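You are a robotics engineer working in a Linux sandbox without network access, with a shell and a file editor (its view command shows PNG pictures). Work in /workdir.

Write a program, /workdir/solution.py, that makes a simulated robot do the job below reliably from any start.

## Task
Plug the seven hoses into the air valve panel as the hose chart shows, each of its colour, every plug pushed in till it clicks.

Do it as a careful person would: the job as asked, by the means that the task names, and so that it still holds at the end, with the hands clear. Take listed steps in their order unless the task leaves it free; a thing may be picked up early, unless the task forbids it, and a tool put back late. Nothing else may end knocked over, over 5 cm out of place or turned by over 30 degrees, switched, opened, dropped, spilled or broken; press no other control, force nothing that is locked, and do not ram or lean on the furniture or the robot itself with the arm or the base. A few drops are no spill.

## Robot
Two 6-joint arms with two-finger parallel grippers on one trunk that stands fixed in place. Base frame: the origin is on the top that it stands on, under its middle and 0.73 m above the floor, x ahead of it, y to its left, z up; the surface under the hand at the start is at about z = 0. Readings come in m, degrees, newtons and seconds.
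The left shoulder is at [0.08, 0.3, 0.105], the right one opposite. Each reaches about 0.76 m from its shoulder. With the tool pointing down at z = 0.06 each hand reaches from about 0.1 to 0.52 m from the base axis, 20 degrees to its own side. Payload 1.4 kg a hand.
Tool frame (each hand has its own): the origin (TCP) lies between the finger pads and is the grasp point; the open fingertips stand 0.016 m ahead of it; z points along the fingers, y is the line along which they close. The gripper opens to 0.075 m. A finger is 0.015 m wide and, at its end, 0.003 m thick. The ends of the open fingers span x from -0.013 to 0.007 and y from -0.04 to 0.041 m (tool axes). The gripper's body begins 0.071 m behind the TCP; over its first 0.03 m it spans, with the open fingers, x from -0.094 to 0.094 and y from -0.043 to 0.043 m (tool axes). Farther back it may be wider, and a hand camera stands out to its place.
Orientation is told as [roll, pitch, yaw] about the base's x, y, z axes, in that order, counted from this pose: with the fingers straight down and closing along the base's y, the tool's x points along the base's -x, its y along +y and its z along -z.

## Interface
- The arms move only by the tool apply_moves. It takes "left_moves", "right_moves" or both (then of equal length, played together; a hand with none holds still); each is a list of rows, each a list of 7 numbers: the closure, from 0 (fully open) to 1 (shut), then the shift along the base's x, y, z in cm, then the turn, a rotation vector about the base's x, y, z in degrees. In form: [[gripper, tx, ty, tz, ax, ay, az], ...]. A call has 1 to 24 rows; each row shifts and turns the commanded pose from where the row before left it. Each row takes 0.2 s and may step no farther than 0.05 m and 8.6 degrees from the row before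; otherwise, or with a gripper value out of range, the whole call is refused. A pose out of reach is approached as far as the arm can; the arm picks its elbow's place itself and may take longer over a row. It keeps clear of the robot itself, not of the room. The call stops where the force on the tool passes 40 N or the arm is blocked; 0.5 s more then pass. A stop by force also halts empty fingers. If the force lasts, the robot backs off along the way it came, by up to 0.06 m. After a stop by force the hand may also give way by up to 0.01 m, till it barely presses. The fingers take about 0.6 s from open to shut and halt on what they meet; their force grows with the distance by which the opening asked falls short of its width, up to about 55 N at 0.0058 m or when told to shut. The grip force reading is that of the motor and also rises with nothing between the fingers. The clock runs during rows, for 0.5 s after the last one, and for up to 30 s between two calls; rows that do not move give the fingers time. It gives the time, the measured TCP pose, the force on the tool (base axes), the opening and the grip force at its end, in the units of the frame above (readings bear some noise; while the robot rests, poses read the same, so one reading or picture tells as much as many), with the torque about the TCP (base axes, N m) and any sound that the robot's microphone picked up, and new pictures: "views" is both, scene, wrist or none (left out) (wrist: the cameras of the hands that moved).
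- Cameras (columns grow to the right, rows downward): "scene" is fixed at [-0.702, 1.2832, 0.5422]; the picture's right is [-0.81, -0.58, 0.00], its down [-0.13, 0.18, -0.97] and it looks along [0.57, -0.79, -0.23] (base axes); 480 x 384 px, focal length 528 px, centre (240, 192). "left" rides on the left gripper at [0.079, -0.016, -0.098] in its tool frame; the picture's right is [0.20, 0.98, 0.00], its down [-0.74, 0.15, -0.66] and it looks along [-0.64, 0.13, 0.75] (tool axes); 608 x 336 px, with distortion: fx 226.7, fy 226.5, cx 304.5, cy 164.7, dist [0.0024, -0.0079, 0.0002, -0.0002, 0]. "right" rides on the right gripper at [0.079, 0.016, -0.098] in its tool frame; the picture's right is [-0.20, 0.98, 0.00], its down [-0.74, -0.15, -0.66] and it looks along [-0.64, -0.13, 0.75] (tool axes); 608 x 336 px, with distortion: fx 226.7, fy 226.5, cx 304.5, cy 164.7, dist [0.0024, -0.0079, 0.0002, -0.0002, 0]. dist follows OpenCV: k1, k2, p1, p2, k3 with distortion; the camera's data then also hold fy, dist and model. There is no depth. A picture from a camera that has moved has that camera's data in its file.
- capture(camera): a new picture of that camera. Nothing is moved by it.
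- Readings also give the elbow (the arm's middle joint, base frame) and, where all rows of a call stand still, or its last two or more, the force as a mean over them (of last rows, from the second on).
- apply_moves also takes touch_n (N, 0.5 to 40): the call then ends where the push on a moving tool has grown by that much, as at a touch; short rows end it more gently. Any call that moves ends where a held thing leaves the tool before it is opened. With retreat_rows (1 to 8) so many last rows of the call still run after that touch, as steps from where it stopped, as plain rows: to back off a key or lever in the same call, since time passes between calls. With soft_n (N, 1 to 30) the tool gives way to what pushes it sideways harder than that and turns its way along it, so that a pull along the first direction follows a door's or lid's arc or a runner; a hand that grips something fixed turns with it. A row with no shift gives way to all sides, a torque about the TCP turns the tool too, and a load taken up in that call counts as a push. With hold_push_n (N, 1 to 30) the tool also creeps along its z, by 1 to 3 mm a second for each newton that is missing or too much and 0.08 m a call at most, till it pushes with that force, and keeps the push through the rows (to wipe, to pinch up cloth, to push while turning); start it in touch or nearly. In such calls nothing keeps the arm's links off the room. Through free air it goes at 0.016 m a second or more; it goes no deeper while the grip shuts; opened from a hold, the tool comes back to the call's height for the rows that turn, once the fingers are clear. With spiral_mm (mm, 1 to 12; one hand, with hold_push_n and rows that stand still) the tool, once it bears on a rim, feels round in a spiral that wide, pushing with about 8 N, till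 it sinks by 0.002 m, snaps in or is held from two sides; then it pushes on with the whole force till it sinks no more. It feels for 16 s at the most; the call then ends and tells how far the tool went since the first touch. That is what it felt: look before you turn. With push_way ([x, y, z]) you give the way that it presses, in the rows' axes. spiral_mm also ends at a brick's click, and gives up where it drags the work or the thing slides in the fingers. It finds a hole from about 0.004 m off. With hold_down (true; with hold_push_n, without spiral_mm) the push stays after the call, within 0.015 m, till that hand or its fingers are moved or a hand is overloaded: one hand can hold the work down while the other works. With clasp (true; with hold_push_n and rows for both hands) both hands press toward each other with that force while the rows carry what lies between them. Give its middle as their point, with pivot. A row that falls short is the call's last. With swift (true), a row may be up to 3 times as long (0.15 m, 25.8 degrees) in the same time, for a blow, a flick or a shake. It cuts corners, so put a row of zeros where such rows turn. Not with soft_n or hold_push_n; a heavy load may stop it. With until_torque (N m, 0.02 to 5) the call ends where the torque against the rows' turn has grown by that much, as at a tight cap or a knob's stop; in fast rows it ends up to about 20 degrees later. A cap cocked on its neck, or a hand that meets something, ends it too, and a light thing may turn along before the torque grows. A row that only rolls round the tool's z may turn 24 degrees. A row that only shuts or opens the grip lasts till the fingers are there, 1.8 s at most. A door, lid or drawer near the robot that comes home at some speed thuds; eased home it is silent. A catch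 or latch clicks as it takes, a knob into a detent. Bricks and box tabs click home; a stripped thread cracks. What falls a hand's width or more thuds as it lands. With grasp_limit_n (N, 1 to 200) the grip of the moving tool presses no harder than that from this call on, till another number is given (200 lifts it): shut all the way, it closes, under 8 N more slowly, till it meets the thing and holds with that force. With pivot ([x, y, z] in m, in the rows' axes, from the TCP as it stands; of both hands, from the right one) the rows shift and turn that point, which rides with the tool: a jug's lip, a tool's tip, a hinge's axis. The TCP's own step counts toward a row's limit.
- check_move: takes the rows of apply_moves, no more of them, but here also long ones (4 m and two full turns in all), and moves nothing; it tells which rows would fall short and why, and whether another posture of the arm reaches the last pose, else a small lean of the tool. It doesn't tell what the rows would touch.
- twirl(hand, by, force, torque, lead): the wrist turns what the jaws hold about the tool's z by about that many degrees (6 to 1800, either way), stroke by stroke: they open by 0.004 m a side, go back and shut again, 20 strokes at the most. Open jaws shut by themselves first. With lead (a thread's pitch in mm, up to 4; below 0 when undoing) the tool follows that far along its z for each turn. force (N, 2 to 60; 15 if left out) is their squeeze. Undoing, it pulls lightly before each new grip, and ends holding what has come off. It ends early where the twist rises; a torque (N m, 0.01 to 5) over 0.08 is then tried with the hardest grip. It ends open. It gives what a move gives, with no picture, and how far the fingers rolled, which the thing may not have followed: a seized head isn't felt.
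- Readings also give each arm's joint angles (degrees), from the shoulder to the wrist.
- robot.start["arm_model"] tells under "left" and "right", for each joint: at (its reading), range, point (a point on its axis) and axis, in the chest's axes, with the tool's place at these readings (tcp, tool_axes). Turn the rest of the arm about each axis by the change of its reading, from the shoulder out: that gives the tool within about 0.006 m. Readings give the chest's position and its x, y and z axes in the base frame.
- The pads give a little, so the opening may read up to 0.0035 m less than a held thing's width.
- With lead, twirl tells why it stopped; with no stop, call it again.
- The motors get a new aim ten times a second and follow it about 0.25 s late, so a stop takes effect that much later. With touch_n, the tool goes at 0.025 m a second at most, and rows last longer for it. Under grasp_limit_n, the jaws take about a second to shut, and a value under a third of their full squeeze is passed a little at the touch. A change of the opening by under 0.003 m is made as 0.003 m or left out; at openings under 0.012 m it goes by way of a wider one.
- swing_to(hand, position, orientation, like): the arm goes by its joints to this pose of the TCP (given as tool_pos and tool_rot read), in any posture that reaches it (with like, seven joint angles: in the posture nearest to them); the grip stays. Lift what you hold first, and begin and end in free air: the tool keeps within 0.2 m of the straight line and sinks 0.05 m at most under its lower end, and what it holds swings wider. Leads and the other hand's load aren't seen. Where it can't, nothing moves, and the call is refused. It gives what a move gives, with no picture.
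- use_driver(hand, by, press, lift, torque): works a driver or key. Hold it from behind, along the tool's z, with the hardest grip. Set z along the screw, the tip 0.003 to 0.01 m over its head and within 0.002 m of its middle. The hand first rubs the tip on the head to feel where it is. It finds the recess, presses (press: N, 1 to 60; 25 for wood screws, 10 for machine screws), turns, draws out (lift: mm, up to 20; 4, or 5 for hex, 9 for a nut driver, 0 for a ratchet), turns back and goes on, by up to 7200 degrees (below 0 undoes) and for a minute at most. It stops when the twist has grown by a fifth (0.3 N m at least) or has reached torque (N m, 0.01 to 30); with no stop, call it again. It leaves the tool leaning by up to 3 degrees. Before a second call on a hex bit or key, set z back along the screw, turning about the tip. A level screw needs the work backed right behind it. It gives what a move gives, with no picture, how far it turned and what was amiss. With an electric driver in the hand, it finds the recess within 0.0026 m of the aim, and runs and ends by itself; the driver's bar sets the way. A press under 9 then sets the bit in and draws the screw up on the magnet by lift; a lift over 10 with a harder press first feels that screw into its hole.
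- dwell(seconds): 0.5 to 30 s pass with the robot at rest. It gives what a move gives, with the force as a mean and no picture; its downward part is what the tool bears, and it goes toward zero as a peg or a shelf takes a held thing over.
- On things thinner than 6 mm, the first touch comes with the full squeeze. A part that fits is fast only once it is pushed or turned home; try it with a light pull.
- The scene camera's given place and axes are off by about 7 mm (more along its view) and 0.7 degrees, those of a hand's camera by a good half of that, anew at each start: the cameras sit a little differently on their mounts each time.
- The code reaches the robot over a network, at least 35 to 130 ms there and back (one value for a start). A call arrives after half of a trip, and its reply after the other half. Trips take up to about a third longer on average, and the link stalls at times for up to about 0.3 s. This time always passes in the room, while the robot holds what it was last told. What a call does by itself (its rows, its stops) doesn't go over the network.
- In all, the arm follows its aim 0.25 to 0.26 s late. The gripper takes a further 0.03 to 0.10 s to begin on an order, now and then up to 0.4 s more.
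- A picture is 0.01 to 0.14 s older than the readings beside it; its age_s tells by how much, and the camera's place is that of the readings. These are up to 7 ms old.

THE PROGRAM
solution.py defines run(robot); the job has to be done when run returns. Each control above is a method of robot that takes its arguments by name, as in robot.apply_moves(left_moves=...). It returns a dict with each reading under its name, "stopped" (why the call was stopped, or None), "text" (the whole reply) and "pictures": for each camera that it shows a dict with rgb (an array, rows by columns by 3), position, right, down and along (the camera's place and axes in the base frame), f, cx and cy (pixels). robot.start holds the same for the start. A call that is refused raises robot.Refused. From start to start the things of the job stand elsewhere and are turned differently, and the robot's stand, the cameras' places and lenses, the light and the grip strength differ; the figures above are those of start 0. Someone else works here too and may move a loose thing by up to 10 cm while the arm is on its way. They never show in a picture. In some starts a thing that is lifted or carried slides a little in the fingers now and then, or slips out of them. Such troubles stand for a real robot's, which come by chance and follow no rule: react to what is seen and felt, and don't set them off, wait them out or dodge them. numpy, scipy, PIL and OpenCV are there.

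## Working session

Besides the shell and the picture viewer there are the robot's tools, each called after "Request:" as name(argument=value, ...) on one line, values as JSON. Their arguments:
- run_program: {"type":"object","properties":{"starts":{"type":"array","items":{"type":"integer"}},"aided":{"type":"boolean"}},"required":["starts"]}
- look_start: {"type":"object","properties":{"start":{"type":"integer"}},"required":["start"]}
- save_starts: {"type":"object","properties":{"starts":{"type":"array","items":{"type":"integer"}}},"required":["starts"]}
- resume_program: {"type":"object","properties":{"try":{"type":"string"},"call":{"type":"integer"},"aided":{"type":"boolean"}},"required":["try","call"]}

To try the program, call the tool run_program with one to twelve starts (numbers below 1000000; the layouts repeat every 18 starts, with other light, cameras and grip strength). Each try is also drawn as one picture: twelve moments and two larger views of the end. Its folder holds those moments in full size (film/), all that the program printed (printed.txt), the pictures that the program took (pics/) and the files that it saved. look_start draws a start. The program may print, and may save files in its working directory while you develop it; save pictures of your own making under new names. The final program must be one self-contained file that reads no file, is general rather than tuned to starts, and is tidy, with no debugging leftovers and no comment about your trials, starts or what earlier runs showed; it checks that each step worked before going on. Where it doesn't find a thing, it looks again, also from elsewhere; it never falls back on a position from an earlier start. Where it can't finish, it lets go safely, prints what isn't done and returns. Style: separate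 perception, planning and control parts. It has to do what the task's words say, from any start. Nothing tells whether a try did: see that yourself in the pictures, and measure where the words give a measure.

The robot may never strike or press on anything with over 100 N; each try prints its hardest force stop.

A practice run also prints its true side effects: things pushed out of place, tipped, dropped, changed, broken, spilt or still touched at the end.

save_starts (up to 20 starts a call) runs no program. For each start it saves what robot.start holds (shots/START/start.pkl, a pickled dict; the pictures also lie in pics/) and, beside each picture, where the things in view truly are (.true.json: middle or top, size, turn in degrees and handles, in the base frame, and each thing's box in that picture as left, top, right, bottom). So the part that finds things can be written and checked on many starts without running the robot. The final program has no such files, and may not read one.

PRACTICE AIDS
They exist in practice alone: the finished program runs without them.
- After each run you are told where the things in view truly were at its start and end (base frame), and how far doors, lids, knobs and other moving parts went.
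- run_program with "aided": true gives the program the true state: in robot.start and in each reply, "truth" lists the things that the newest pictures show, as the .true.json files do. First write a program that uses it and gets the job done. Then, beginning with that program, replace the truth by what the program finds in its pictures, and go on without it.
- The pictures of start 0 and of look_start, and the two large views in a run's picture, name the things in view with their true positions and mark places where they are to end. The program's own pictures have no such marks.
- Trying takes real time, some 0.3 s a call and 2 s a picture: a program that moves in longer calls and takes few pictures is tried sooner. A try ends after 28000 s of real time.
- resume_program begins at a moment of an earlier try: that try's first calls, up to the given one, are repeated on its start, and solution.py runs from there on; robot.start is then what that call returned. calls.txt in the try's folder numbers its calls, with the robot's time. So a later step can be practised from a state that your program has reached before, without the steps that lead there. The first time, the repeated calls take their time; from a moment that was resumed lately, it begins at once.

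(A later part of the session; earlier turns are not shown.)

```bash
cd /workdir && wc -l src/*.py && ls runs | tail -15 && cat dev/mk.sh && cat src/a_model.py src/b_geometry.py
```

```text
   101 src/a_model.py
   253 src/b_geometry.py
   335 src/c_track.py
   456 src/d_plug.py
   251 src/e_world.py
   523 src/f_plan.py
   158 src/g_arm.py
   360 src/h_hand.py
   316 src/i_job.py
  2753 total
036_start69
036_start70
037_start55
038_start72
038_start73
038_start74
038_start75
038_start76
038_start77
038_start78
038_start79
038_start80
038_start81
038_start82
038_start85
#!/bin/bash
# mk.sh LIMIT [run call] : build solution.py with the tracer
cd /workdir; cat src/*.py dev/trace.py > solution.py
if [ -n "$2" ]; then echo "LIMIT=$1; RESUME=('$2',$3)" >> solution.py; else echo "LIMIT=$1; RESUME=None" >> solution.py; fi
python3 -c "import ast;ast.parse(open('/workdir/solution.py').read())"; python3 -m pyflakes src/../solution.py 2>/dev/null | grep undefined
exit 0
"""Plugs the seven air hoses into the valve panel as the hose chart shows.

Parts: the known shapes, geometry, perception, planning, control and the job.
Lengths are in metres, joint angles in degrees, other angles in radians.
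"""
import collections
import contextlib
import copy
import functools
import itertools
import math
from dataclasses import dataclass, replace

import cv2
import numpy as np
from scipy.ndimage import map_coordinates
from scipy.spatial import cKDTree
from scipy.spatial.transform import Rotation

# ======================================================================================
# Known shapes
# ======================================================================================

MM = 0.001
UP = np.array([0.0, 0.0, 1.0])
SIDES = ("left", "right")

COLOURS = ("red", "yellow", "blue")
HOSE_LENGTHS = {"red": 0.27, "yellow": 0.33, "blue": 0.23}
# A hose curls to a U. With one plug seated, a long one lets the other lie where it is dragged, up to about
# these angles from the way that it curls; a short one stands up and sets it on end at this distance.
CURL_PLAY, SHORT_HOSE, HANGING_SPAN = {"red": 1.1, "yellow": 1.5, "blue": 0.4}, 0.25, 0.06
Hose = collections.namedtuple("Hose", "colour sockets")
# The hose chart, from the back of the panel to its front, so that finished hoses are least in the way.
CHART = (Hose("red", (12, 14)), Hose("red", (11, 13)), Hose("yellow", (5, 10)), Hose("yellow", (7, 8)),
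         Hose("blue", (2, 9)), Hose("blue", (1, 4)), Hose("blue", (3, 6)))
PLUG_SPACING = 0.045
# How much less than its length a hose spans when its free plug trails over the table, and the
# hand's height at which that plug hangs under it.
TRAIL_SLACK, HANGING_HEIGHT = 0.105, 0.21

# The panel in its own frame: x towards the chart, y to the left, z up from the table.
PLATE_TOP, BLOCK_TOP, COLLAR_MID, COLLAR_TOP = 0.0074, 0.0338, 0.0385, 0.0397
COLLAR_RING, COLLAR_ROUND = 0.00662, 0.00107
SOCKETS = {n: np.array(xy) * MM for n, xy in {
    1: (-82, 42), 2: (-82, 0), 3: (-82, -42), 4: (-35, 135), 5: (10, 135), 6: (-35, -135),
    7: (10, -135), 8: (-2, 66), 9: (-20, 0), 10: (-2, -66), 11: (24, 22), 12: (24, -22),
    13: (95, 125), 14: (95, -5)}.items()}
# The sockets from which a hose reaches well out over the table.
OUTER_SOCKETS = (1, 2, 3, 4, 5, 6, 7, 13)
BUTTONS = np.array([(-79, 132), (-79, -132)]) * MM
PLATE = np.array([-118.0, 131.6, -174.8, 174.8]) * MM
BLOCKS = np.array([(-104.9, 27.8, 100.2, 162.2), (-104.9, 27.8, -162.2, -100.2),
                   (-42.9, 45.8, -89.6, 89.6), (-104.9, -52.3, -67.6, 67.6),
                   (71.7, 117.4, 95.3, 144.5), (71.7, 117.4, -24.5, 24.5)]) * MM
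# Cylinder, piston rod and brass valve as boxes (x0, x1, y0, y1, z0, z1).
FITTINGS = np.array([(81, 108, 24, 96, 0, 33), (91, 98, -78, -24, 0, 24),
                     (80, 109, -130, -72, 0, 36), (44, 140, -130, -105, 0, 34)]) * MM
# Walls of the blocks that can stand a plug upright: two ends, and the inward direction in degrees.
OUTER_WALLS = np.array([(-104.9, -57, -104.9, 57, 0), (-104.9, 110, -104.9, 152, 0), (-104.9, -152, -104.9, -110, 0),
                        (-95, 162.2, 18, 162.2, -90), (-95, -162.2, 18, -162.2, 90),
                        (82, 144.5, 107, 144.5, -90)]) * [MM, MM, MM, MM, 1]
INNER_WALLS = np.array([(-94, 100.2, -61, 100.2, 90), (-94, -100.2, -61, -100.2, -90), (-94, 67.6, -63, 67.6, -90),
                        (-94, -67.6, -63, -67.6, 90), (-42.9, 79, -42.9, 79, 0), (-42.9, -79, -42.9, -79, 0),
                        (45.8, -79, 45.8, 79, 180), (27.8, 110, 27.8, 152, 180), (27.8, -152, 27.8, -144, 180),
                        (71.7, 106, 71.7, 134, 0), (71.7, -14, 71.7, 14, 0)]) * [MM, MM, MM, MM, 1]

# The chart's stand, measured from the green dot on it: the dot's height, the foot's distance
# in front of it, the left and right ends, the top, and how far the face leans back.
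DOT_HEIGHT, CHART_FOOT, CHART_LEFT, CHART_RIGHT, CHART_TOP, CHART_LEAN = 0.054, 0.032, 0.05, 0.372, 0.27, 0.52

# The plug along its axis, from the middle of the eight-sided body towards the stem.
BODY_HALF, BODY_FLAT, STEM_END, STEM_RADIUS = 0.012, 0.0065, 0.026, 0.003
BODY_RINGS = ((0.006, BODY_HALF), (BODY_FLAT, 0.0115), (BODY_FLAT, -0.0115), (0.006, -BODY_HALF))
CONE_END, CONE_RADII, HOSE_RADIUS, RIM_RADIUS, STEM_BEVEL = -0.020, (0.005, 0.0033), 0.002, 0.0054, 0.0015
CONE_RINGS = ((CONE_RADII[0], -BODY_HALF), (CONE_RADII[1], CONE_END))
STEM_RINGS = ((STEM_RADIUS, BODY_HALF), (STEM_RADIUS, STEM_END))
OCTAGON = np.array([(math.cos(a), math.sin(a), 0.0) for a in np.radians(np.arange(22.5, 360, 45))]) / 0.9239

# Outline of the two fingers as the left camera sees them (tool frame, fingers shut).
# The right gripper is the mirror image.
FINGER_OUTLINES = (
    np.array([(-46.9, -1.2, -42.3), (-11.2, -0.1, 13.7), (6.8, 0.3, 16.2), (7.0, -2.6, 14.2),
              (7.2, -7.2, -12.1), (9.1, -23.7, -55.3), (9.2, -23.7, -63.0),
              (-10.4, -23.3, -63.4)]) * MM,
    np.array([(-44.6, 0.6, -37.3), (-5.5, 0.3, 14.7), (7.2, 0.3, 14.8), (7.2, 3.0, 14.5),
              (7.2, 7.8, -11.9), (7.9, 22.7, -49.5), (8.2, 22.5, -71.7)]) * MM)
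FULL_OPENING, WIDE_OPENING, PICK_OPENING, NARROW_OPENING, SNUG_OPENING = 0.075, 0.044, 0.03, 0.021, 0.017
# The fingers' ends and where the pads hold a plug (tool frame).
FINGERTIP, PAD = 0.0155, np.array([0.0005, 0.0, 0.0105])
# The places on its axis at which a flat and a steep plug are held, and the last one at which it can be.
END_HOLD, STEEP_HOLD, LAST_HOLD = -0.011, -0.0075, -0.0135
# The angles in the tool at which a plug can be pushed into a socket.
UPRIGHT = np.radians((50, 102))
# A finger in steps from its tip (x0, thickness, z0, z1), and the rest of the left hand as boxes.
FINGER_STEPS = np.array([(-8, 4, 9, 15.5), (-16, 6, -1, 9), (-25, 8, -13, -1), (-35, 14, -27, -13),
                         (-47, 20, -42, -27), (-60, 24, -66, -42)]) * MM
HAND_BOXES = np.array([(-94, 10, -45, 45, -170, -66), (62, 95, -34, 2, -118, -84),
                       (10, 62, -22, -2, -130, -105)]) * MM
# The robot's own posts on the table: x, y, radius and height.
POSTS = np.array([(0.0, 0.0, 0.055, 0.6), (0.06, 0.3, 0.05, 0.4), (0.06, -0.3, 0.05, 0.4)])


# ======================================================================================
# Geometry
# ======================================================================================

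def unit(v):
    return v / np.maximum(np.linalg.norm(v, axis=-1, keepdims=True), 1e-12)


def turn(rotvec):
    return cv2.Rodrigues(np.asarray(rotvec, float))[0]


def turn_between(R_from, R_to):
    return Rotation.from_matrix(R_to @ R_from.T).as_rotvec()


def heading(angle):
    return np.array([math.cos(angle), math.sin(angle), 0.0])


def skew(v):
    return np.array([[0, -v[2], v[1]], [v[2], 0, -v[0]], [-v[1], v[0], 0]])


@dataclass
class Pose:
    p: np.ndarray
    R: np.ndarray

    def __matmul__(self, other):
        return Pose(self.p + self.R @ other.p, self.R @ other.R)

    def inverse(self):
        return Pose(-self.R.T @ self.p, self.R.T)

    def apply(self, points):
        return np.asarray(points) @ self.R.T + self.p

    def local(self, points):
        return (np.asarray(points) - self.p) @ self.R

    def shifted(self, shift):
        return Pose(self.p + shift, self.R)

    def moved(self, twist):
        return Pose(self.p + twist[:3], turn(twist[3:]) @ self.R)

    def twist_to(self, other):
        return np.r_[other.p - self.p, turn_between(self.R, other.R)]


def box_distance(points, boxes):
    """Signed distance from each point to each box (x0, x1, y0, y1, z0, z1)."""
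    gap = np.maximum(boxes[:, 0::2] - points[:, None], points[:, None] - boxes[:, 1::2])
    return np.linalg.norm(np.maximum(gap, 0), axis=2) + np.minimum(gap.max(2), 0)


def first_hit(boxes, eye, rays):
    """How many ray lengths from the eye each ray first meets one of the boxes."""
    rays = np.where(np.abs(rays) < 1e-9, 1e-9, rays)[:, None]
    near, far = (boxes[:, 0::2] - eye) / rays, (boxes[:, 1::2] - eye) / rays
    enter, leave = np.minimum(near, far).max(2), np.maximum(near, far).min(2)
    return np.where((enter < leave) & (leave > 0), enter, np.inf).min(1)


def grid(*axes):
    return np.stack(np.meshgrid(*axes, indexing="ij"), -1).reshape(-1, len(axes))


def leaning(direction, lean):
    """Tool axes with the body side towards a heading and the fingers leaning that way."""
    return turn(UP * direction) @ turn([0, -lean, 0]) @ np.diag([-1.0, 1.0, -1.0])


def hose_curve(start, start_way, end, end_way, length):
    """Points on a smooth curve of this length that leaves each end in the given direction."""
    t = np.linspace(0, 1, 25)[:, None]
    chord = (1 - t) ** 2 * (1 + 2 * t) * start + t ** 2 * (3 - 2 * t) * end
    bulge = 3 * t * (1 - t) * ((1 - t) * start_way + t * end_way)
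    curves = chord + np.linspace(0.01, length, 30)[:, None, None] * bulge
    return curves[np.abs(np.linalg.norm(np.diff(curves, axis=1), axis=2).sum(1) - length).argmin()]


def panel_boxes(filled=(), shrink=0.0):
    """Everything solid on the plate, with the plugs in the filled sockets, in the panel's frame."""
    blocks = np.c_[BLOCKS, np.zeros(len(BLOCKS)), np.full(len(BLOCKS), BLOCK_TOP)]
    posts = [(x, y, 0.014, BLOCK_TOP + 0.009) for x, y in BUTTONS] + [(*SOCKETS[n], 0.008, 0.07) for n in filled]
    posts = [(x - half, x + half, y - half, y + half, 0, top) for x, y, half, top in posts]
    return np.vstack([blocks, FITTINGS, posts]) + shrink * np.array([1, -1, 1, -1, 0, -1])


class Kinematics:
    """Closed-form model of one arm: base yaw, three pitch joints, wrist yaw and roll."""

    UPPER, FORE, BEND, WRIST, HAND, ASIDE, SHOULDER = 0.264, 0.2522, 0.2402, 0.074, 0.1662, 0.044, 0.02

    def __init__(self, side, model, chest):
        self.sign = 1 if side == "left" else -1
        self.base = np.array(chest) + [model["point"][0][0], model["point"][0][1], model["point"][1][2]]
        self.low, self.high = np.delete(np.array(model["range"]), 2, axis=0).T

    def chain(self, q):
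        """The tool's pose, and a point on each joint's axis with that axis."""
        a = np.radians(q)
        out = heading(-self.sign * a[0])
        across = np.array([-out[1], out[0], 0.0])

        def pitched(angle):
            return math.sin(angle) * out + math.cos(angle) * UP

        shoulder = self.base + self.SHOULDER * out
        elbow = shoulder + self.UPPER * pitched(a[1])
        wrist = elbow + self.FORE * pitched(a[1] + a[2] - self.BEND)
        pitch, yaw, roll = a[1] + a[2] + a[3], self.sign * (a[4] - math.pi / 2), -self.sign * a[5]
        hub = wrist + self.WRIST * pitched(pitch)
        x0 = pitched(pitch + math.pi / 2)
        z = math.cos(yaw) * pitched(pitch) + math.sin(yaw) * across
        y0 = math.cos(yaw) * across - math.sin(yaw) * pitched(pitch)
        x = math.cos(roll) * x0 + math.sin(roll) * y0
        y = math.cos(roll) * y0 - math.sin(roll) * x0
        tool = Pose(hub + self.HAND * z + self.ASIDE * x, np.array([x, y, z]).T)
        axes = np.array([-self.sign * UP, across, across, across, -self.sign * x0, -self.sign * z])
        return tool, np.array([self.base, shoulder, elbow, wrist, hub, hub]), axes

    def forward(self, q):
        return self.chain(q)[0]

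    def inverse(self, tool):
        x, z = tool.R[:, 0], tool.R[:, 2]
        hub = tool.p - self.HAND * z - self.ASIDE * x - self.base
        swing = math.atan2(hub[1], hub[0])
        out = heading(swing)
        across = np.array([-out[1], out[0], 0.0])
        pitch = math.atan2(z @ out, z[2]) % (2 * math.pi)
        yaw = math.asin(max(-1.0, min(1.0, z @ across)))
        r = math.hypot(hub[0], hub[1]) - self.SHOULDER - self.WRIST * math.sin(pitch)
        h = hub[2] - self.WRIST * math.cos(pitch)
        cos_elbow = (r * r + h * h - self.UPPER ** 2 - self.FORE ** 2) / (2 * self.UPPER * self.FORE)
        if abs(cos_elbow) >= 1:
            return None
        bend = math.acos(cos_elbow)
        lift = math.atan2(r, h) - math.atan2(self.FORE * math.sin(bend), self.UPPER + self.FORE * cos_elbow)
        x0 = math.cos(pitch) * out - math.sin(pitch) * UP
        y0 = math.cos(yaw) * across - math.sin(yaw) * (math.sin(pitch) * out + math.cos(pitch) * UP)
        roll = math.atan2(x @ y0, x @ x0)
        elbow = bend + self.BEND
        return np.degrees([-self.sign * swing, lift, elbow, pitch - lift - elbow,
                           self.sign * yaw + math.pi / 2, -self.sign * roll])

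    def margin(self, q):
        """Degrees to the nearest joint limit or to the stretched elbow."""
        return float(min((q - self.low).min(), (self.high - q).min(), q[2] - 26))

    def body_margin(self, tool):
        """The same, roughly, for how far the gripper's body keeps from the arm's own post and from the trunk."""
        body = tool.apply([0.0, 0.0, -0.095])
        return 400 * min(np.linalg.norm(body - self.base) - 0.15, np.linalg.norm(body[:2]) - 0.115)

    def gravity_torques(self, q):
        tool, at, axes = self.chain(q)
        masses = ((1, 1.3, (at[1] + at[2]) / 2), (2, 1.0, (at[2] + at[3]) / 2),
                  (3, 0.45, (at[3] + at[4]) / 2), (4, 1.0, at[4] + 0.05 * tool.R[:, 2]))
        torques = np.zeros(6)
        for link, mass, centre in masses:
            lever = centre - at[:link + 1]
            torques[:link + 1] += 9.81 * mass * (lever[:, 0] * axes[:link + 1, 1]
                                                 - lever[:, 1] * axes[:link + 1, 0])
        return torques


class View:
    """One picture with the lens and the pose (right, down, along) of its camera."""

    def __init__(self, picture):
        self.rgb = np.ascontiguousarray(picture["rgb"][..., :3])
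        self.grey = cv2.GaussianBlur(self.rgb.astype(np.float32).mean(2), (0, 0), 0.5)
        u, _, vt = np.linalg.svd(np.column_stack([picture["right"], picture["down"], picture["along"]]))
        self.pose = Pose(np.array(picture["position"], float), u @ vt)
        self.focal = np.array([picture["f"], picture.get("fy", picture["f"])])
        self.centre = np.array([picture["cx"], picture["cy"]])
        self.dist = np.array(picture.get("dist", np.zeros(5)), float)
        self.size = np.array(self.grey.shape[::-1])
        self.horizon = np.full(self.grey.shape, np.inf)
        red, green, blue = cv2.GaussianBlur(self.rgb.astype(np.float32), (0, 0), 0.5).transpose(2, 0, 1)
        tints = np.array([red - 1.2 * green, green - 1.2 * blue, blue - np.maximum(red, 0.6 * green)])
        # From 0 to 1, how surely a pixel has each of the hoses' colours.
        self.colours = np.clip(tints / (np.array([red, green, blue]) + 12) / 0.42, 0, 1)

    def at(self, pose):
        other = copy.copy(self)
        other.pose = pose
        return other

    def cut_off(self, horizon):
        """This view with nothing shown beyond the given distance at each pixel."""
        other = copy.copy(self)
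        other.horizon = np.minimum(self.horizon, horizon)
        return other

    def behind(self, frame, boxes):
        """This view without what the boxes, given in that frame, hide."""
        width, height = self.size // 2
        rays = self.rays(grid(np.arange(height), np.arange(width))[:, ::-1] * 2 + 0.5) @ frame.R
        distance = first_hit(boxes, frame.local(self.pose.p), rays).reshape(height, width)
        return self.cut_off(np.kron(distance, np.ones((2, 2))) + 0.003)

    def of(self, colour):
        """This view without what hoses of the other colours hide."""
        others = np.delete(self.colours, COLOURS.index(colour), axis=0).max(0)
        return self.cut_off(np.where(others > 0.6, 0, np.inf))

    def _distortion(self, x, y):
        k1, k2, p1, p2, k3 = self.dist
        r2 = np.minimum(x * x + y * y, 4.0)
        gain = r2 * (k1 + r2 * (k2 + r2 * k3))
        return (x * gain + 2 * p1 * x * y + p2 * (r2 + 2 * x * x),
                y * gain + 2 * p2 * x * y + p1 * (r2 + 2 * y * y))

    def project(self, points):
        local = self.pose.local(points)
        depth = np.maximum(local[..., 2], 1e-3)
        x, y = np.clip(local[..., 0] / depth, -20, 20), np.clip(local[..., 1] / depth, -20, 20)
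        dx, dy = self._distortion(x, y)
        return np.stack([x + dx, y + dy], -1) * self.focal + self.centre

    def rays(self, pixels):
        seen = (np.asarray(pixels, float) - self.centre) / self.focal
        x, y = seen[..., 0], seen[..., 1]
        for _ in range(4):
            dx, dy = self._distortion(x, y)
            x, y = seen[..., 0] - dx, seen[..., 1] - dy
        return unit(np.stack([x, y, np.ones_like(x)], -1) @ self.pose.R.T)

    def on_level(self, pixels, z):
        rays = self.rays(pixels)
        return self.pose.p + rays * ((z - self.pose.p[2]) / np.minimum(rays[..., 2], -1e-3))[..., None]

    def depth(self, points):
        return self.pose.local(points)[..., 2]

    def shows(self, points, border=3):
        """Which points lie in the picture and are not known to be hidden."""
        pixels = self.project(points)
        inside = ((pixels >= border) & (pixels <= self.size - 1 - border)).all(-1)
        index = np.clip(np.rint(pixels), 0, self.size - 1).astype(int)
        near = np.linalg.norm(points - self.pose.p, axis=-1) < self.horizon[index[..., 1], index[..., 0]]
        return inside & near & (self.depth(points) > 0.02)

    def sample(self, image, points):
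        pixels = self.project(points)
        return map_coordinates(image, [pixels[..., 1], pixels[..., 0]], order=1, mode="nearest")
```

```bash
cd /workdir && cat src/h_hand.py
```

```text
class Hand:
    """What one arm can do: travel, look, and take, stand up, insert and put back a plug."""

    LIGHT_GRIP = 5
    # Where the plug's tip is set down on a socket's collar, across and along the fingers.
    COLLAR_SPOTS = np.array([(5, 0), (-5, 0), (0, 5), (5, 0)]) * MM
    # Steps of a push: how far the plug's tip is aimed under the socket's mouth, the force, and a lean.
    PUSH = ([(0.005, 1, 0, 0)] * 2
            + [(0.007, 4, 0, 0), (0.009, 8, 0, 0), (0.011, 12, 0, 0), (0.012, 16, 0, 0), (0.014, 20, 0, 0)])
    FIRM_PUSH = [(0.015, 24, 0, 0), (0.015, 27, 0, 0)]
    WOBBLE = [(0.014, 24, 0.045 * math.cos(a), 0.045 * math.sin(a)) for a in np.arange(12) * math.pi / 5] + FIRM_PUSH
    PULLS = ((4, 8, 12, 15), (18, 21), (24, 27))

    def __init__(self, arm, world):
        self.arm, self.world, self.side, self.calibration = arm, world, arm.side, world.calibration
        self.held = self.grasp = self.leash = self.viewpoints = None
        self.last_angle = math.inf

    def joints(self, tool):
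        q = self.calibration.joints(self.side, tool)
        if q is None or self.arm.kinematics.margin(q) < -1:
            raise NoWay("a pose is out of reach")
        return q

    def run(self, path, loads=None):
        if self.arm.follow(path, loads) or not self.arm.arrives():
            raise Trouble(f"the {self.side} arm was held up")

    def straight_to(self, tool, step):
        return [self.joints(pose) for pose in line(self.arm.tool, tool, step)]

    def glide(self, tool, step=0.015):
        self.run(self.straight_to(tool, step))

    def settle(self, tool, tolerance):
        for _ in range(4):
            if np.linalg.norm((self.arm.tool.p - tool.p) * (1, 1, 0.5)) > tolerance:
                self.glide(tool)

    def feel_down(self, tool):
        """Goes towards a pose until something is touched; returns whether it was."""
        return bool(self.arm.follow(self.straight_to(tool, 0.004), rest=0, touch_n=3))

    def back_off(self, shift):
        """Eases any push, then moves by as much of the shift as is in reach."""
        tool = self.arm.tool
        poses = itertools.takewhile(lambda pose: self.calibration.margin(self.side, pose) > 0,
                                    line(tool, tool.shifted(shift), 0.012))
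        self.arm.follow([self.arm.q] + [self.joints(pose) for pose in poses], touching=True)

    def travel(self, tool, things, opening=None, lift=0.0):
        """Goes to a pose through free air, keeping off these soft things as far as can be."""
        if opening is not None:
            self.arm.closure = 1 - opening / FULL_OPENING
        width = 0.013 if self.held is not None else round(FULL_OPENING * (1 - self.arm.closure), 3)
        path = plan_route(self.world, SoftThings(things), self.side, self.arm.q, self.joints(tool), width,
                          self.held, self.leash, lift)
        if path is None:
            raise NoWay(f"no free way for the {self.side} hand")
        self.run(path)

    def look(self):
        """A view from this hand, after the panel in it has been used to tell where the hand is."""
        view = self.arm.picture()
        self.calibration.see_panel(self.side, self.arm.q, view, tuple(self.world.seated))
        return view.at(self.calibration.camera(self.side, self.arm.q))

    def find_again(self, grasp, drop=0.0):
        """Updates the grasp from a new view; drop is how much higher the hand was reckoned than it is."""
        view = self.look()
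        plug = refind_plug(view.at(view.pose.shifted(-drop * UP)), grasp.plug)
        if plug is not None:
            grasp.plug.pose = plug.pose
        return plug is not None

    def take(self, grasp, things):
        """Takes a loose plug and lifts it."""
        way, planned = approach_way(grasp.plug, grasp.tool), grasp.plug.pose
        self.travel(grasp.tool.shifted(0.045 * way), things, grasp.opening)
        if not self.find_again(grasp):
            raise Trouble(f"the {grasp.plug.colour} plug is no longer where it was")
        play = min(grasp.opening, PICK_OPENING) / 2 - BODY_FLAT - 0.002
        for correction in range(4):
            if self.calibration.margin(self.side, grasp.tool) < 0 or grasp.plug.axis @ planned.R[:, 2] < 0.7:
                raise Trouble(f"the {grasp.plug.colour} plug has moved")
            drop = self.reach_for(grasp, way)
            if not self.find_again(grasp, drop):
                break
            room = self.world.headroom(self.side, grasp.tool, grasp.opening)
            error = (grasp.tool.p - self.arm.tool.p) * (1, 1, 0.6 * (grasp.plug.is_steep and room > 0.002))
            error -= grasp.closing * (1 - 0.0025 / play) * (error @ grasp.closing)
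            if np.linalg.norm(error) < 0.0025 + 0.001 * correction:
                break
        else:
            raise Trouble(f"the {grasp.plug.colour} plug keeps moving away")
        squeeze = -self.world.headroom(self.side, grasp.tool, grasp.opening)
        if self.arm.tool.p[2] - drop > grasp.tool.p[2] + max(0.006, squeeze + 0.002):
            raise Trouble("the fingers did not get down to the plug")
        if squeeze > 0.002 and abs(grasp.closing[2]) > 0.1:
            self.arm.grip(SNUG_OPENING)
            self.feel_down(self.arm.tool.shifted(-(squeeze + 0.004) * UP))
        self.close_on(grasp, drop)
        self.back_off(0.04 * UP)

    def close_on(self, grasp, drop=0.0):
        self.arm.grip(0.0)
        if not 0.0105 < self.arm.width < 0.0155:
            raise Trouble("the fingers did not close on the plug's body")
        seen = self.arm.tool.shifted(-drop * UP).inverse() @ grasp.plug.pose
        self.held = Pose(seen.p * (1, 0, 1), spin_frame(seen.R[:, 2] * (1, 0, 1), np.array([0.0, 1.0, 0.0])))
        self.grasp, self.last_angle = grasp, math.inf

    def unplug(self, grasp, socket, things):
        """Takes the plug that sits in a socket and draws it out."""
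        self.travel(grasp.tool.shifted(0.04 * approach_way(grasp.plug, grasp.tool)), things, grasp.opening)
        for tolerance in (0.004, 0.0015):
            self.look()
            grasp.plug.pose = self.world.seat(socket)
            self.glide(grasp.tool, 0.008)
            self.settle(grasp.tool, tolerance)
        self.close_on(grasp)
        if not self.draw_out():
            raise Trouble(f"the plug did not come out of socket {socket}")
        self.lift_tip(0.03)

    def draw_out(self):
        """Pulls the held plug straight up with growing force; returns whether it came out of its socket."""
        pops, q = self.arm.pops, self.joints(self.arm.tool.shifted(0.003 * UP))
        for forces in self.PULLS:
            self.arm.follow([q] * len(forces), [self.arm.load_for(q, self.tip, UP * force) for force in forces],
                            touching=True)
            if self.tip[2] > COLLAR_TOP:
                self.arm.pops = pops
                return True
        self.arm.follow([q], touching=True)
        return False

    def lift_tip(self, height):
        self.back_off(max(0.003, COLLAR_TOP + height - self.tip[2]) * UP)

    def reach_for(self, grasp, way):
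        """Brings the open fingers round the plug; returns the hand's error in height, if it touched."""
        room = self.world.headroom(self.side, grasp.tool, grasp.opening)
        if room > 0.002:
            self.glide(grasp.tool, 0.008)
            self.settle(grasp.tool, 0.002)
            return 0.0
        above = grasp.tool.shifted(-room * UP + 0.008 * way)
        if np.linalg.norm(self.arm.tool.p - above.p) < 0.02:
            self.back_off(0.006 * UP)
        self.glide(above, 0.008)
        if not self.feel_down(grasp.tool.shifted(-(room + 0.012) * UP)):
            return 0.0
        return self.world.headroom(self.side, self.arm.tool, grasp.opening)

    @property
    def tip(self):
        return (self.arm.tool @ self.held).apply(UP * STEM_END)

    def measure_held(self, view, miss):
        """Measures how the plug lies between the fingers; keeps what was known where it is hidden."""
        if self.arm.width < 0.0095:
            raise Trouble("the plug has slipped out")
        view = view.at(self.calibration.mount(self.side))
        held, clear = fit_held_plug(view, self.grasp.plug.colour, self.held, miss)
        if held is None or (clear and not -0.021 < hold_place(held) < 0.003):
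            raise Trouble("the plug does not sit well in the fingers")
        confirmed, self.last_angle = abs(hold_angle(held) - self.last_angle) < 0.06, hold_angle(held)
        self.held = held if clear or confirmed or not is_upright(held) else slid_to(view, self.held, miss)

    def see_held(self, view):
        """The same for a plug whose axis is taken to pass the middle of the pads, as far as they can hold it so."""
        self.measure_held(view, off_pads)
        if 1.1 < hold_angle(self.held) < 2.0 and hold_place(self.held) < LAST_HOLD:
            self.held = slid_to(view.at(self.calibration.mount(self.side)), self.held,
                                lambda held: hold_place(held) - LAST_HOLD)

    def see_held_again(self, view):
        """The same for a plug whose distance from the camera is already known."""
        eye, before = self.calibration.mount(self.side).p, self.held

        def distance(held):
            return np.linalg.norm(held.apply(UP * BODY_HALF) - eye)

        self.measure_held(view, lambda held: distance(held) - distance(before))

    def see_pressed(self):
        """A view, and the tool's pose by that view, while a push bends the arm."""
        view, calibration = self.arm.picture(), self.calibration.strained(self.side)
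        calibration.see_panel(self.side, self.arm.q, view, tuple(self.world.seated))
        return view, calibration.tool(self.side, self.arm.q)

    def lean_on(self, swivel):
        """Pushes the lightly held plug against the wall, harder until it lies flat on that.

        Returns how far short of their aim the pads have stopped; with nothing in the way they pass it.
        """
        inward, path, loads = swivel.inward(self.world), [], []
        for share, gap, part in ([(0, 0.003, 0), (0, 0, 0.5), (0, 0, 1), (0, 0, 1)]
                                 + [(share, 0, 1) for share in np.linspace(0, 1, 17)[1:]]):
            tool, held, tip = swivel.pose(self.world, self.held, share, gap)
            path.append(self.joints(tool))
            loads.append(self.arm.load_for(path[-1], tip, inward * part * min(4.5, 1.7 / -(tool @ held).R[2, 2])))
        self.run(path, loads)
        short = (tool.apply(PAD) - self.arm.tool.apply(PAD)) @ inward
        for force in (2.4, 3.1, 3.9, 4.8, 6.0):
            self.arm.follow(path[-1:], [self.arm.load_for(path[-1], tip, inward * force)], rest=1, touching=True)
            before, short = short, (tool.apply(PAD) - self.arm.tool.apply(PAD)) @ inward
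            if short < -0.006 or before - 0.002 < short < 0.002:
                break
        return short

    def stand_up(self, swivel, things):
        """Turns the plug between the pads, with its tip held back, until it points straight down."""
        self.travel(swivel.pose(self.world, self.held, 0.0, 0.008)[0].shifted(0.025 * UP), things)
        before = hold_angle(self.held)
        self.see_held(self.look())
        if abs(hold_angle(self.held) - before) > 0.3:
            return
        start = swivel.pose(self.world, self.held, 0.0, 0.006)[0]
        self.glide(start, 0.008)
        self.settle(start, 0.003)
        self.arm.grip(0.0, self.LIGHT_GRIP)
        try:
            short = self.lean_on(swivel)
        finally:
            self.arm.grip(0.0)
        self.back_off(0.035 * UP - 0.008 * swivel.inward(self.world))
        self.held = swivelled(self.held, swivel.angle + swivel.sense * np.clip(short / 0.028, -0.2, 1.0))
        view = self.look()
        if short < -0.012 or points_back(view.at(self.calibration.mount(self.side)), self.grasp.plug.colour, self.held):
            raise Trouble("the plug did not turn between the fingers")
        self.see_held(view)

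    def hover(self, target, height, tolerance):
        """Brings the plug's tip to a height from which a dip sets it on a point."""
        for count in range(5):
            way, lean = self.arm.dip_way(self.tip), np.cross(UP, (self.arm.tool @ self.held).R[:, 2])
            error = target + way / way[2] * height - self.tip
            aside = np.linalg.norm(error - way / way[2] * error[2])
            if aside < tolerance * (1 + 0.2 * count) and -0.005 < error[2] < 0.7 * height:
                return
            self.arm.nudge(self.tip, np.r_[error, unit(lean) * max(0.0, np.linalg.norm(lean) - 0.035)])

    def dip(self, depth, force, touching=False):
        """Sets the plug's tip down; returns how far it then seems to be under the socket's mouth."""
        self.arm.dip(self.tip, depth + (0 if touching else self.tip[2] - COLLAR_TOP), force, touching)
        return COLLAR_TOP - self.tip[2]

    def rise(self, height):
        self.arm.rise(self.tip, COLLAR_TOP + height - self.tip[2])

    def gauge(self, spot):
        """Rests the plug's tip on a collar, which tells how far it is from the camera; False if that is in doubt."""
        self.hover(spot, 0.006, 0.001)
        before, depth, tip = 0.0, self.dip(0.005, 3), self.held.apply(UP * STEM_END)
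        while max(0.003, before + 0.002) < depth < 0.012:
            before, depth = depth, self.dip(0.004, 0, True)
        if depth < -0.009:
            return False
        view, tool = self.see_pressed()
        self.measure_held(view, lambda held: (tool @ held).apply(UP * STEM_END)[2] - COLLAR_TOP)
        return np.linalg.norm(self.held.apply(UP * STEM_END) - tip) < 0.006

    def brush(self, mouth, way):
        """Sets the tip on the collar beside a hose that lies there, and sweeps that off in this direction."""
        self.gauge(mouth - 0.0035 * way + 0.0055 * np.cross(UP, way))
        self.arm.follow(self.straight_to(self.arm.tool.shifted(0.021 * way - 0.002 * UP), 0.005), touching=True)
        self.lift_tip(0.01)

    def peck(self, socket):
        """Sets the tip down where the mouth most likely is, again and again; returns whether the stem sank in."""
        self.rise(0.004)
        self.hover(self.world.mouth(socket), 0.003, 0.0015)
        self.look()
        search = MouthSearch(self.world.mouth(socket))
        for _ in range(7):
            self.hover(search.best(), 0.003, 0.0005)
            depth, landed = self.dip(0.003, 2.5), self.tip
            if not -0.0005 < depth < 0.0008 and (depth > 0.0033 or self.dip(0.001, 6, True) > 0.003):
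                return True
            search.missed(landed)
            self.rise(0.0035)
        return False

    def find_mouth(self, socket, spot, view):
        """Feels for the socket, from a spot on its collar, and returns whether the stem has sunk in."""
        mouth = self.world.mouth(socket)
        way = hose_on_collar(view, mouth, self.arm.tool @ self.held)
        if way is not None:
            self.brush(mouth, way)
        return self.gauge(mouth + (spot if way is None else -0.005 * way)) and self.peck(socket)

    def press(self, entry, steps, touching=True):
        """Holds the plug upright about its tip, which has entered at this place, and pushes it down."""
        path, loads = [], []
        for depth, force, *lean in steps:
            axis = unit(np.r_[lean, -1])
            path.append(self.joints(tool_for(entry.p - depth * UP - STEM_END * axis, axis, entry.R[:, 0], self.held)))
            loads.append(self.arm.load_for(path[-1], entry.p, -UP * force))
        self.arm.follow(path, loads, rest=1, touching=touching)

    def push_home(self):
        """Pushes a plug whose stem has entered till it clicks, then eases off; returns whether it is home.

        One that clicks late and stands too high has a hose under it, and is drawn out again.
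        """
        entry, clicks = Pose(np.r_[self.tip[:2], COLLAR_TOP], (self.arm.tool @ self.held).R), self.arm.clicks
        self.press(entry, self.PUSH, False)
        at_once = self.arm.clicks > clicks
        if not at_once and self.tip[2] < COLLAR_TOP - 0.0125:
            self.press(entry, self.FIRM_PUSH)
            if self.arm.clicks == clicks:
                self.press(entry, [(0.008, 3, 0, 0)])
                self.see_held_again(self.look())
                self.press(entry, self.PUSH[3:] + self.WOBBLE)
        self.press(entry, [(0.013, 0, 0, 0)])
        return self.arm.clicks > clicks and (at_once or self.tip[2] < COLLAR_TOP - 0.0117 or not self.draw_out())

    def insert(self, insertion, things):
        """Pushes the plug into the socket till it clicks; returns False if it has to be planned anew."""
        if insertion.outset is not None:
            with contextlib.suppress(NoWay):
                self.travel(insertion.outset, things, lift=HANGING_HEIGHT)
        self.travel(insertion.lookout(self.world, self.held), things)
        planned, view = hold_angle(self.held), self.look()
        self.see_held(view)
        for spot in self.COLLAR_SPOTS @ [insertion.closing, np.cross(insertion.closing, UP)]:
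            margin = min(self.calibration.margin(self.side, insertion.tool(self.world, self.held, height))
                         for height in (0.006, -0.014))
            if abs(hold_angle(self.held) - planned) > 0.2 or margin < 1:
                return False
            if self.find_mouth(insertion.socket, spot, view) and self.push_home():
                self.release()
                return True
            self.lift_tip(0.016)
            self.glide(insertion.lookout(self.world, self.held))
            view = self.look()
            self.see_held_again(view)
        raise Trouble(f"the plug did not go into socket {insertion.socket}")

    def release(self):
        self.arm.grip(0.025)
        self.held = self.grasp = self.leash = None
        self.back_off(0.045 * unit(UP - self.arm.tool.R[:, 2]))

    def put_down(self, tool, things):
        """Sets a plug that is still held down from this pose, or else from where the hand is, and lets go."""
        if self.arm.width > 0.003:
            with contextlib.suppress(Trouble):
                if self.world.gaps(self.tip[None])[0] < 0.003:
                    self.lift_tip(0.02)
                if tool is not None:
                    self.travel(tool, things)
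            with contextlib.suppress(Trouble):
                room = self.world.headroom(self.side, self.arm.tool, PICK_OPENING)
                self.feel_down(self.arm.tool.shifted(-min(room - 0.004, self.tip[2]) * UP))
        self.release()
```

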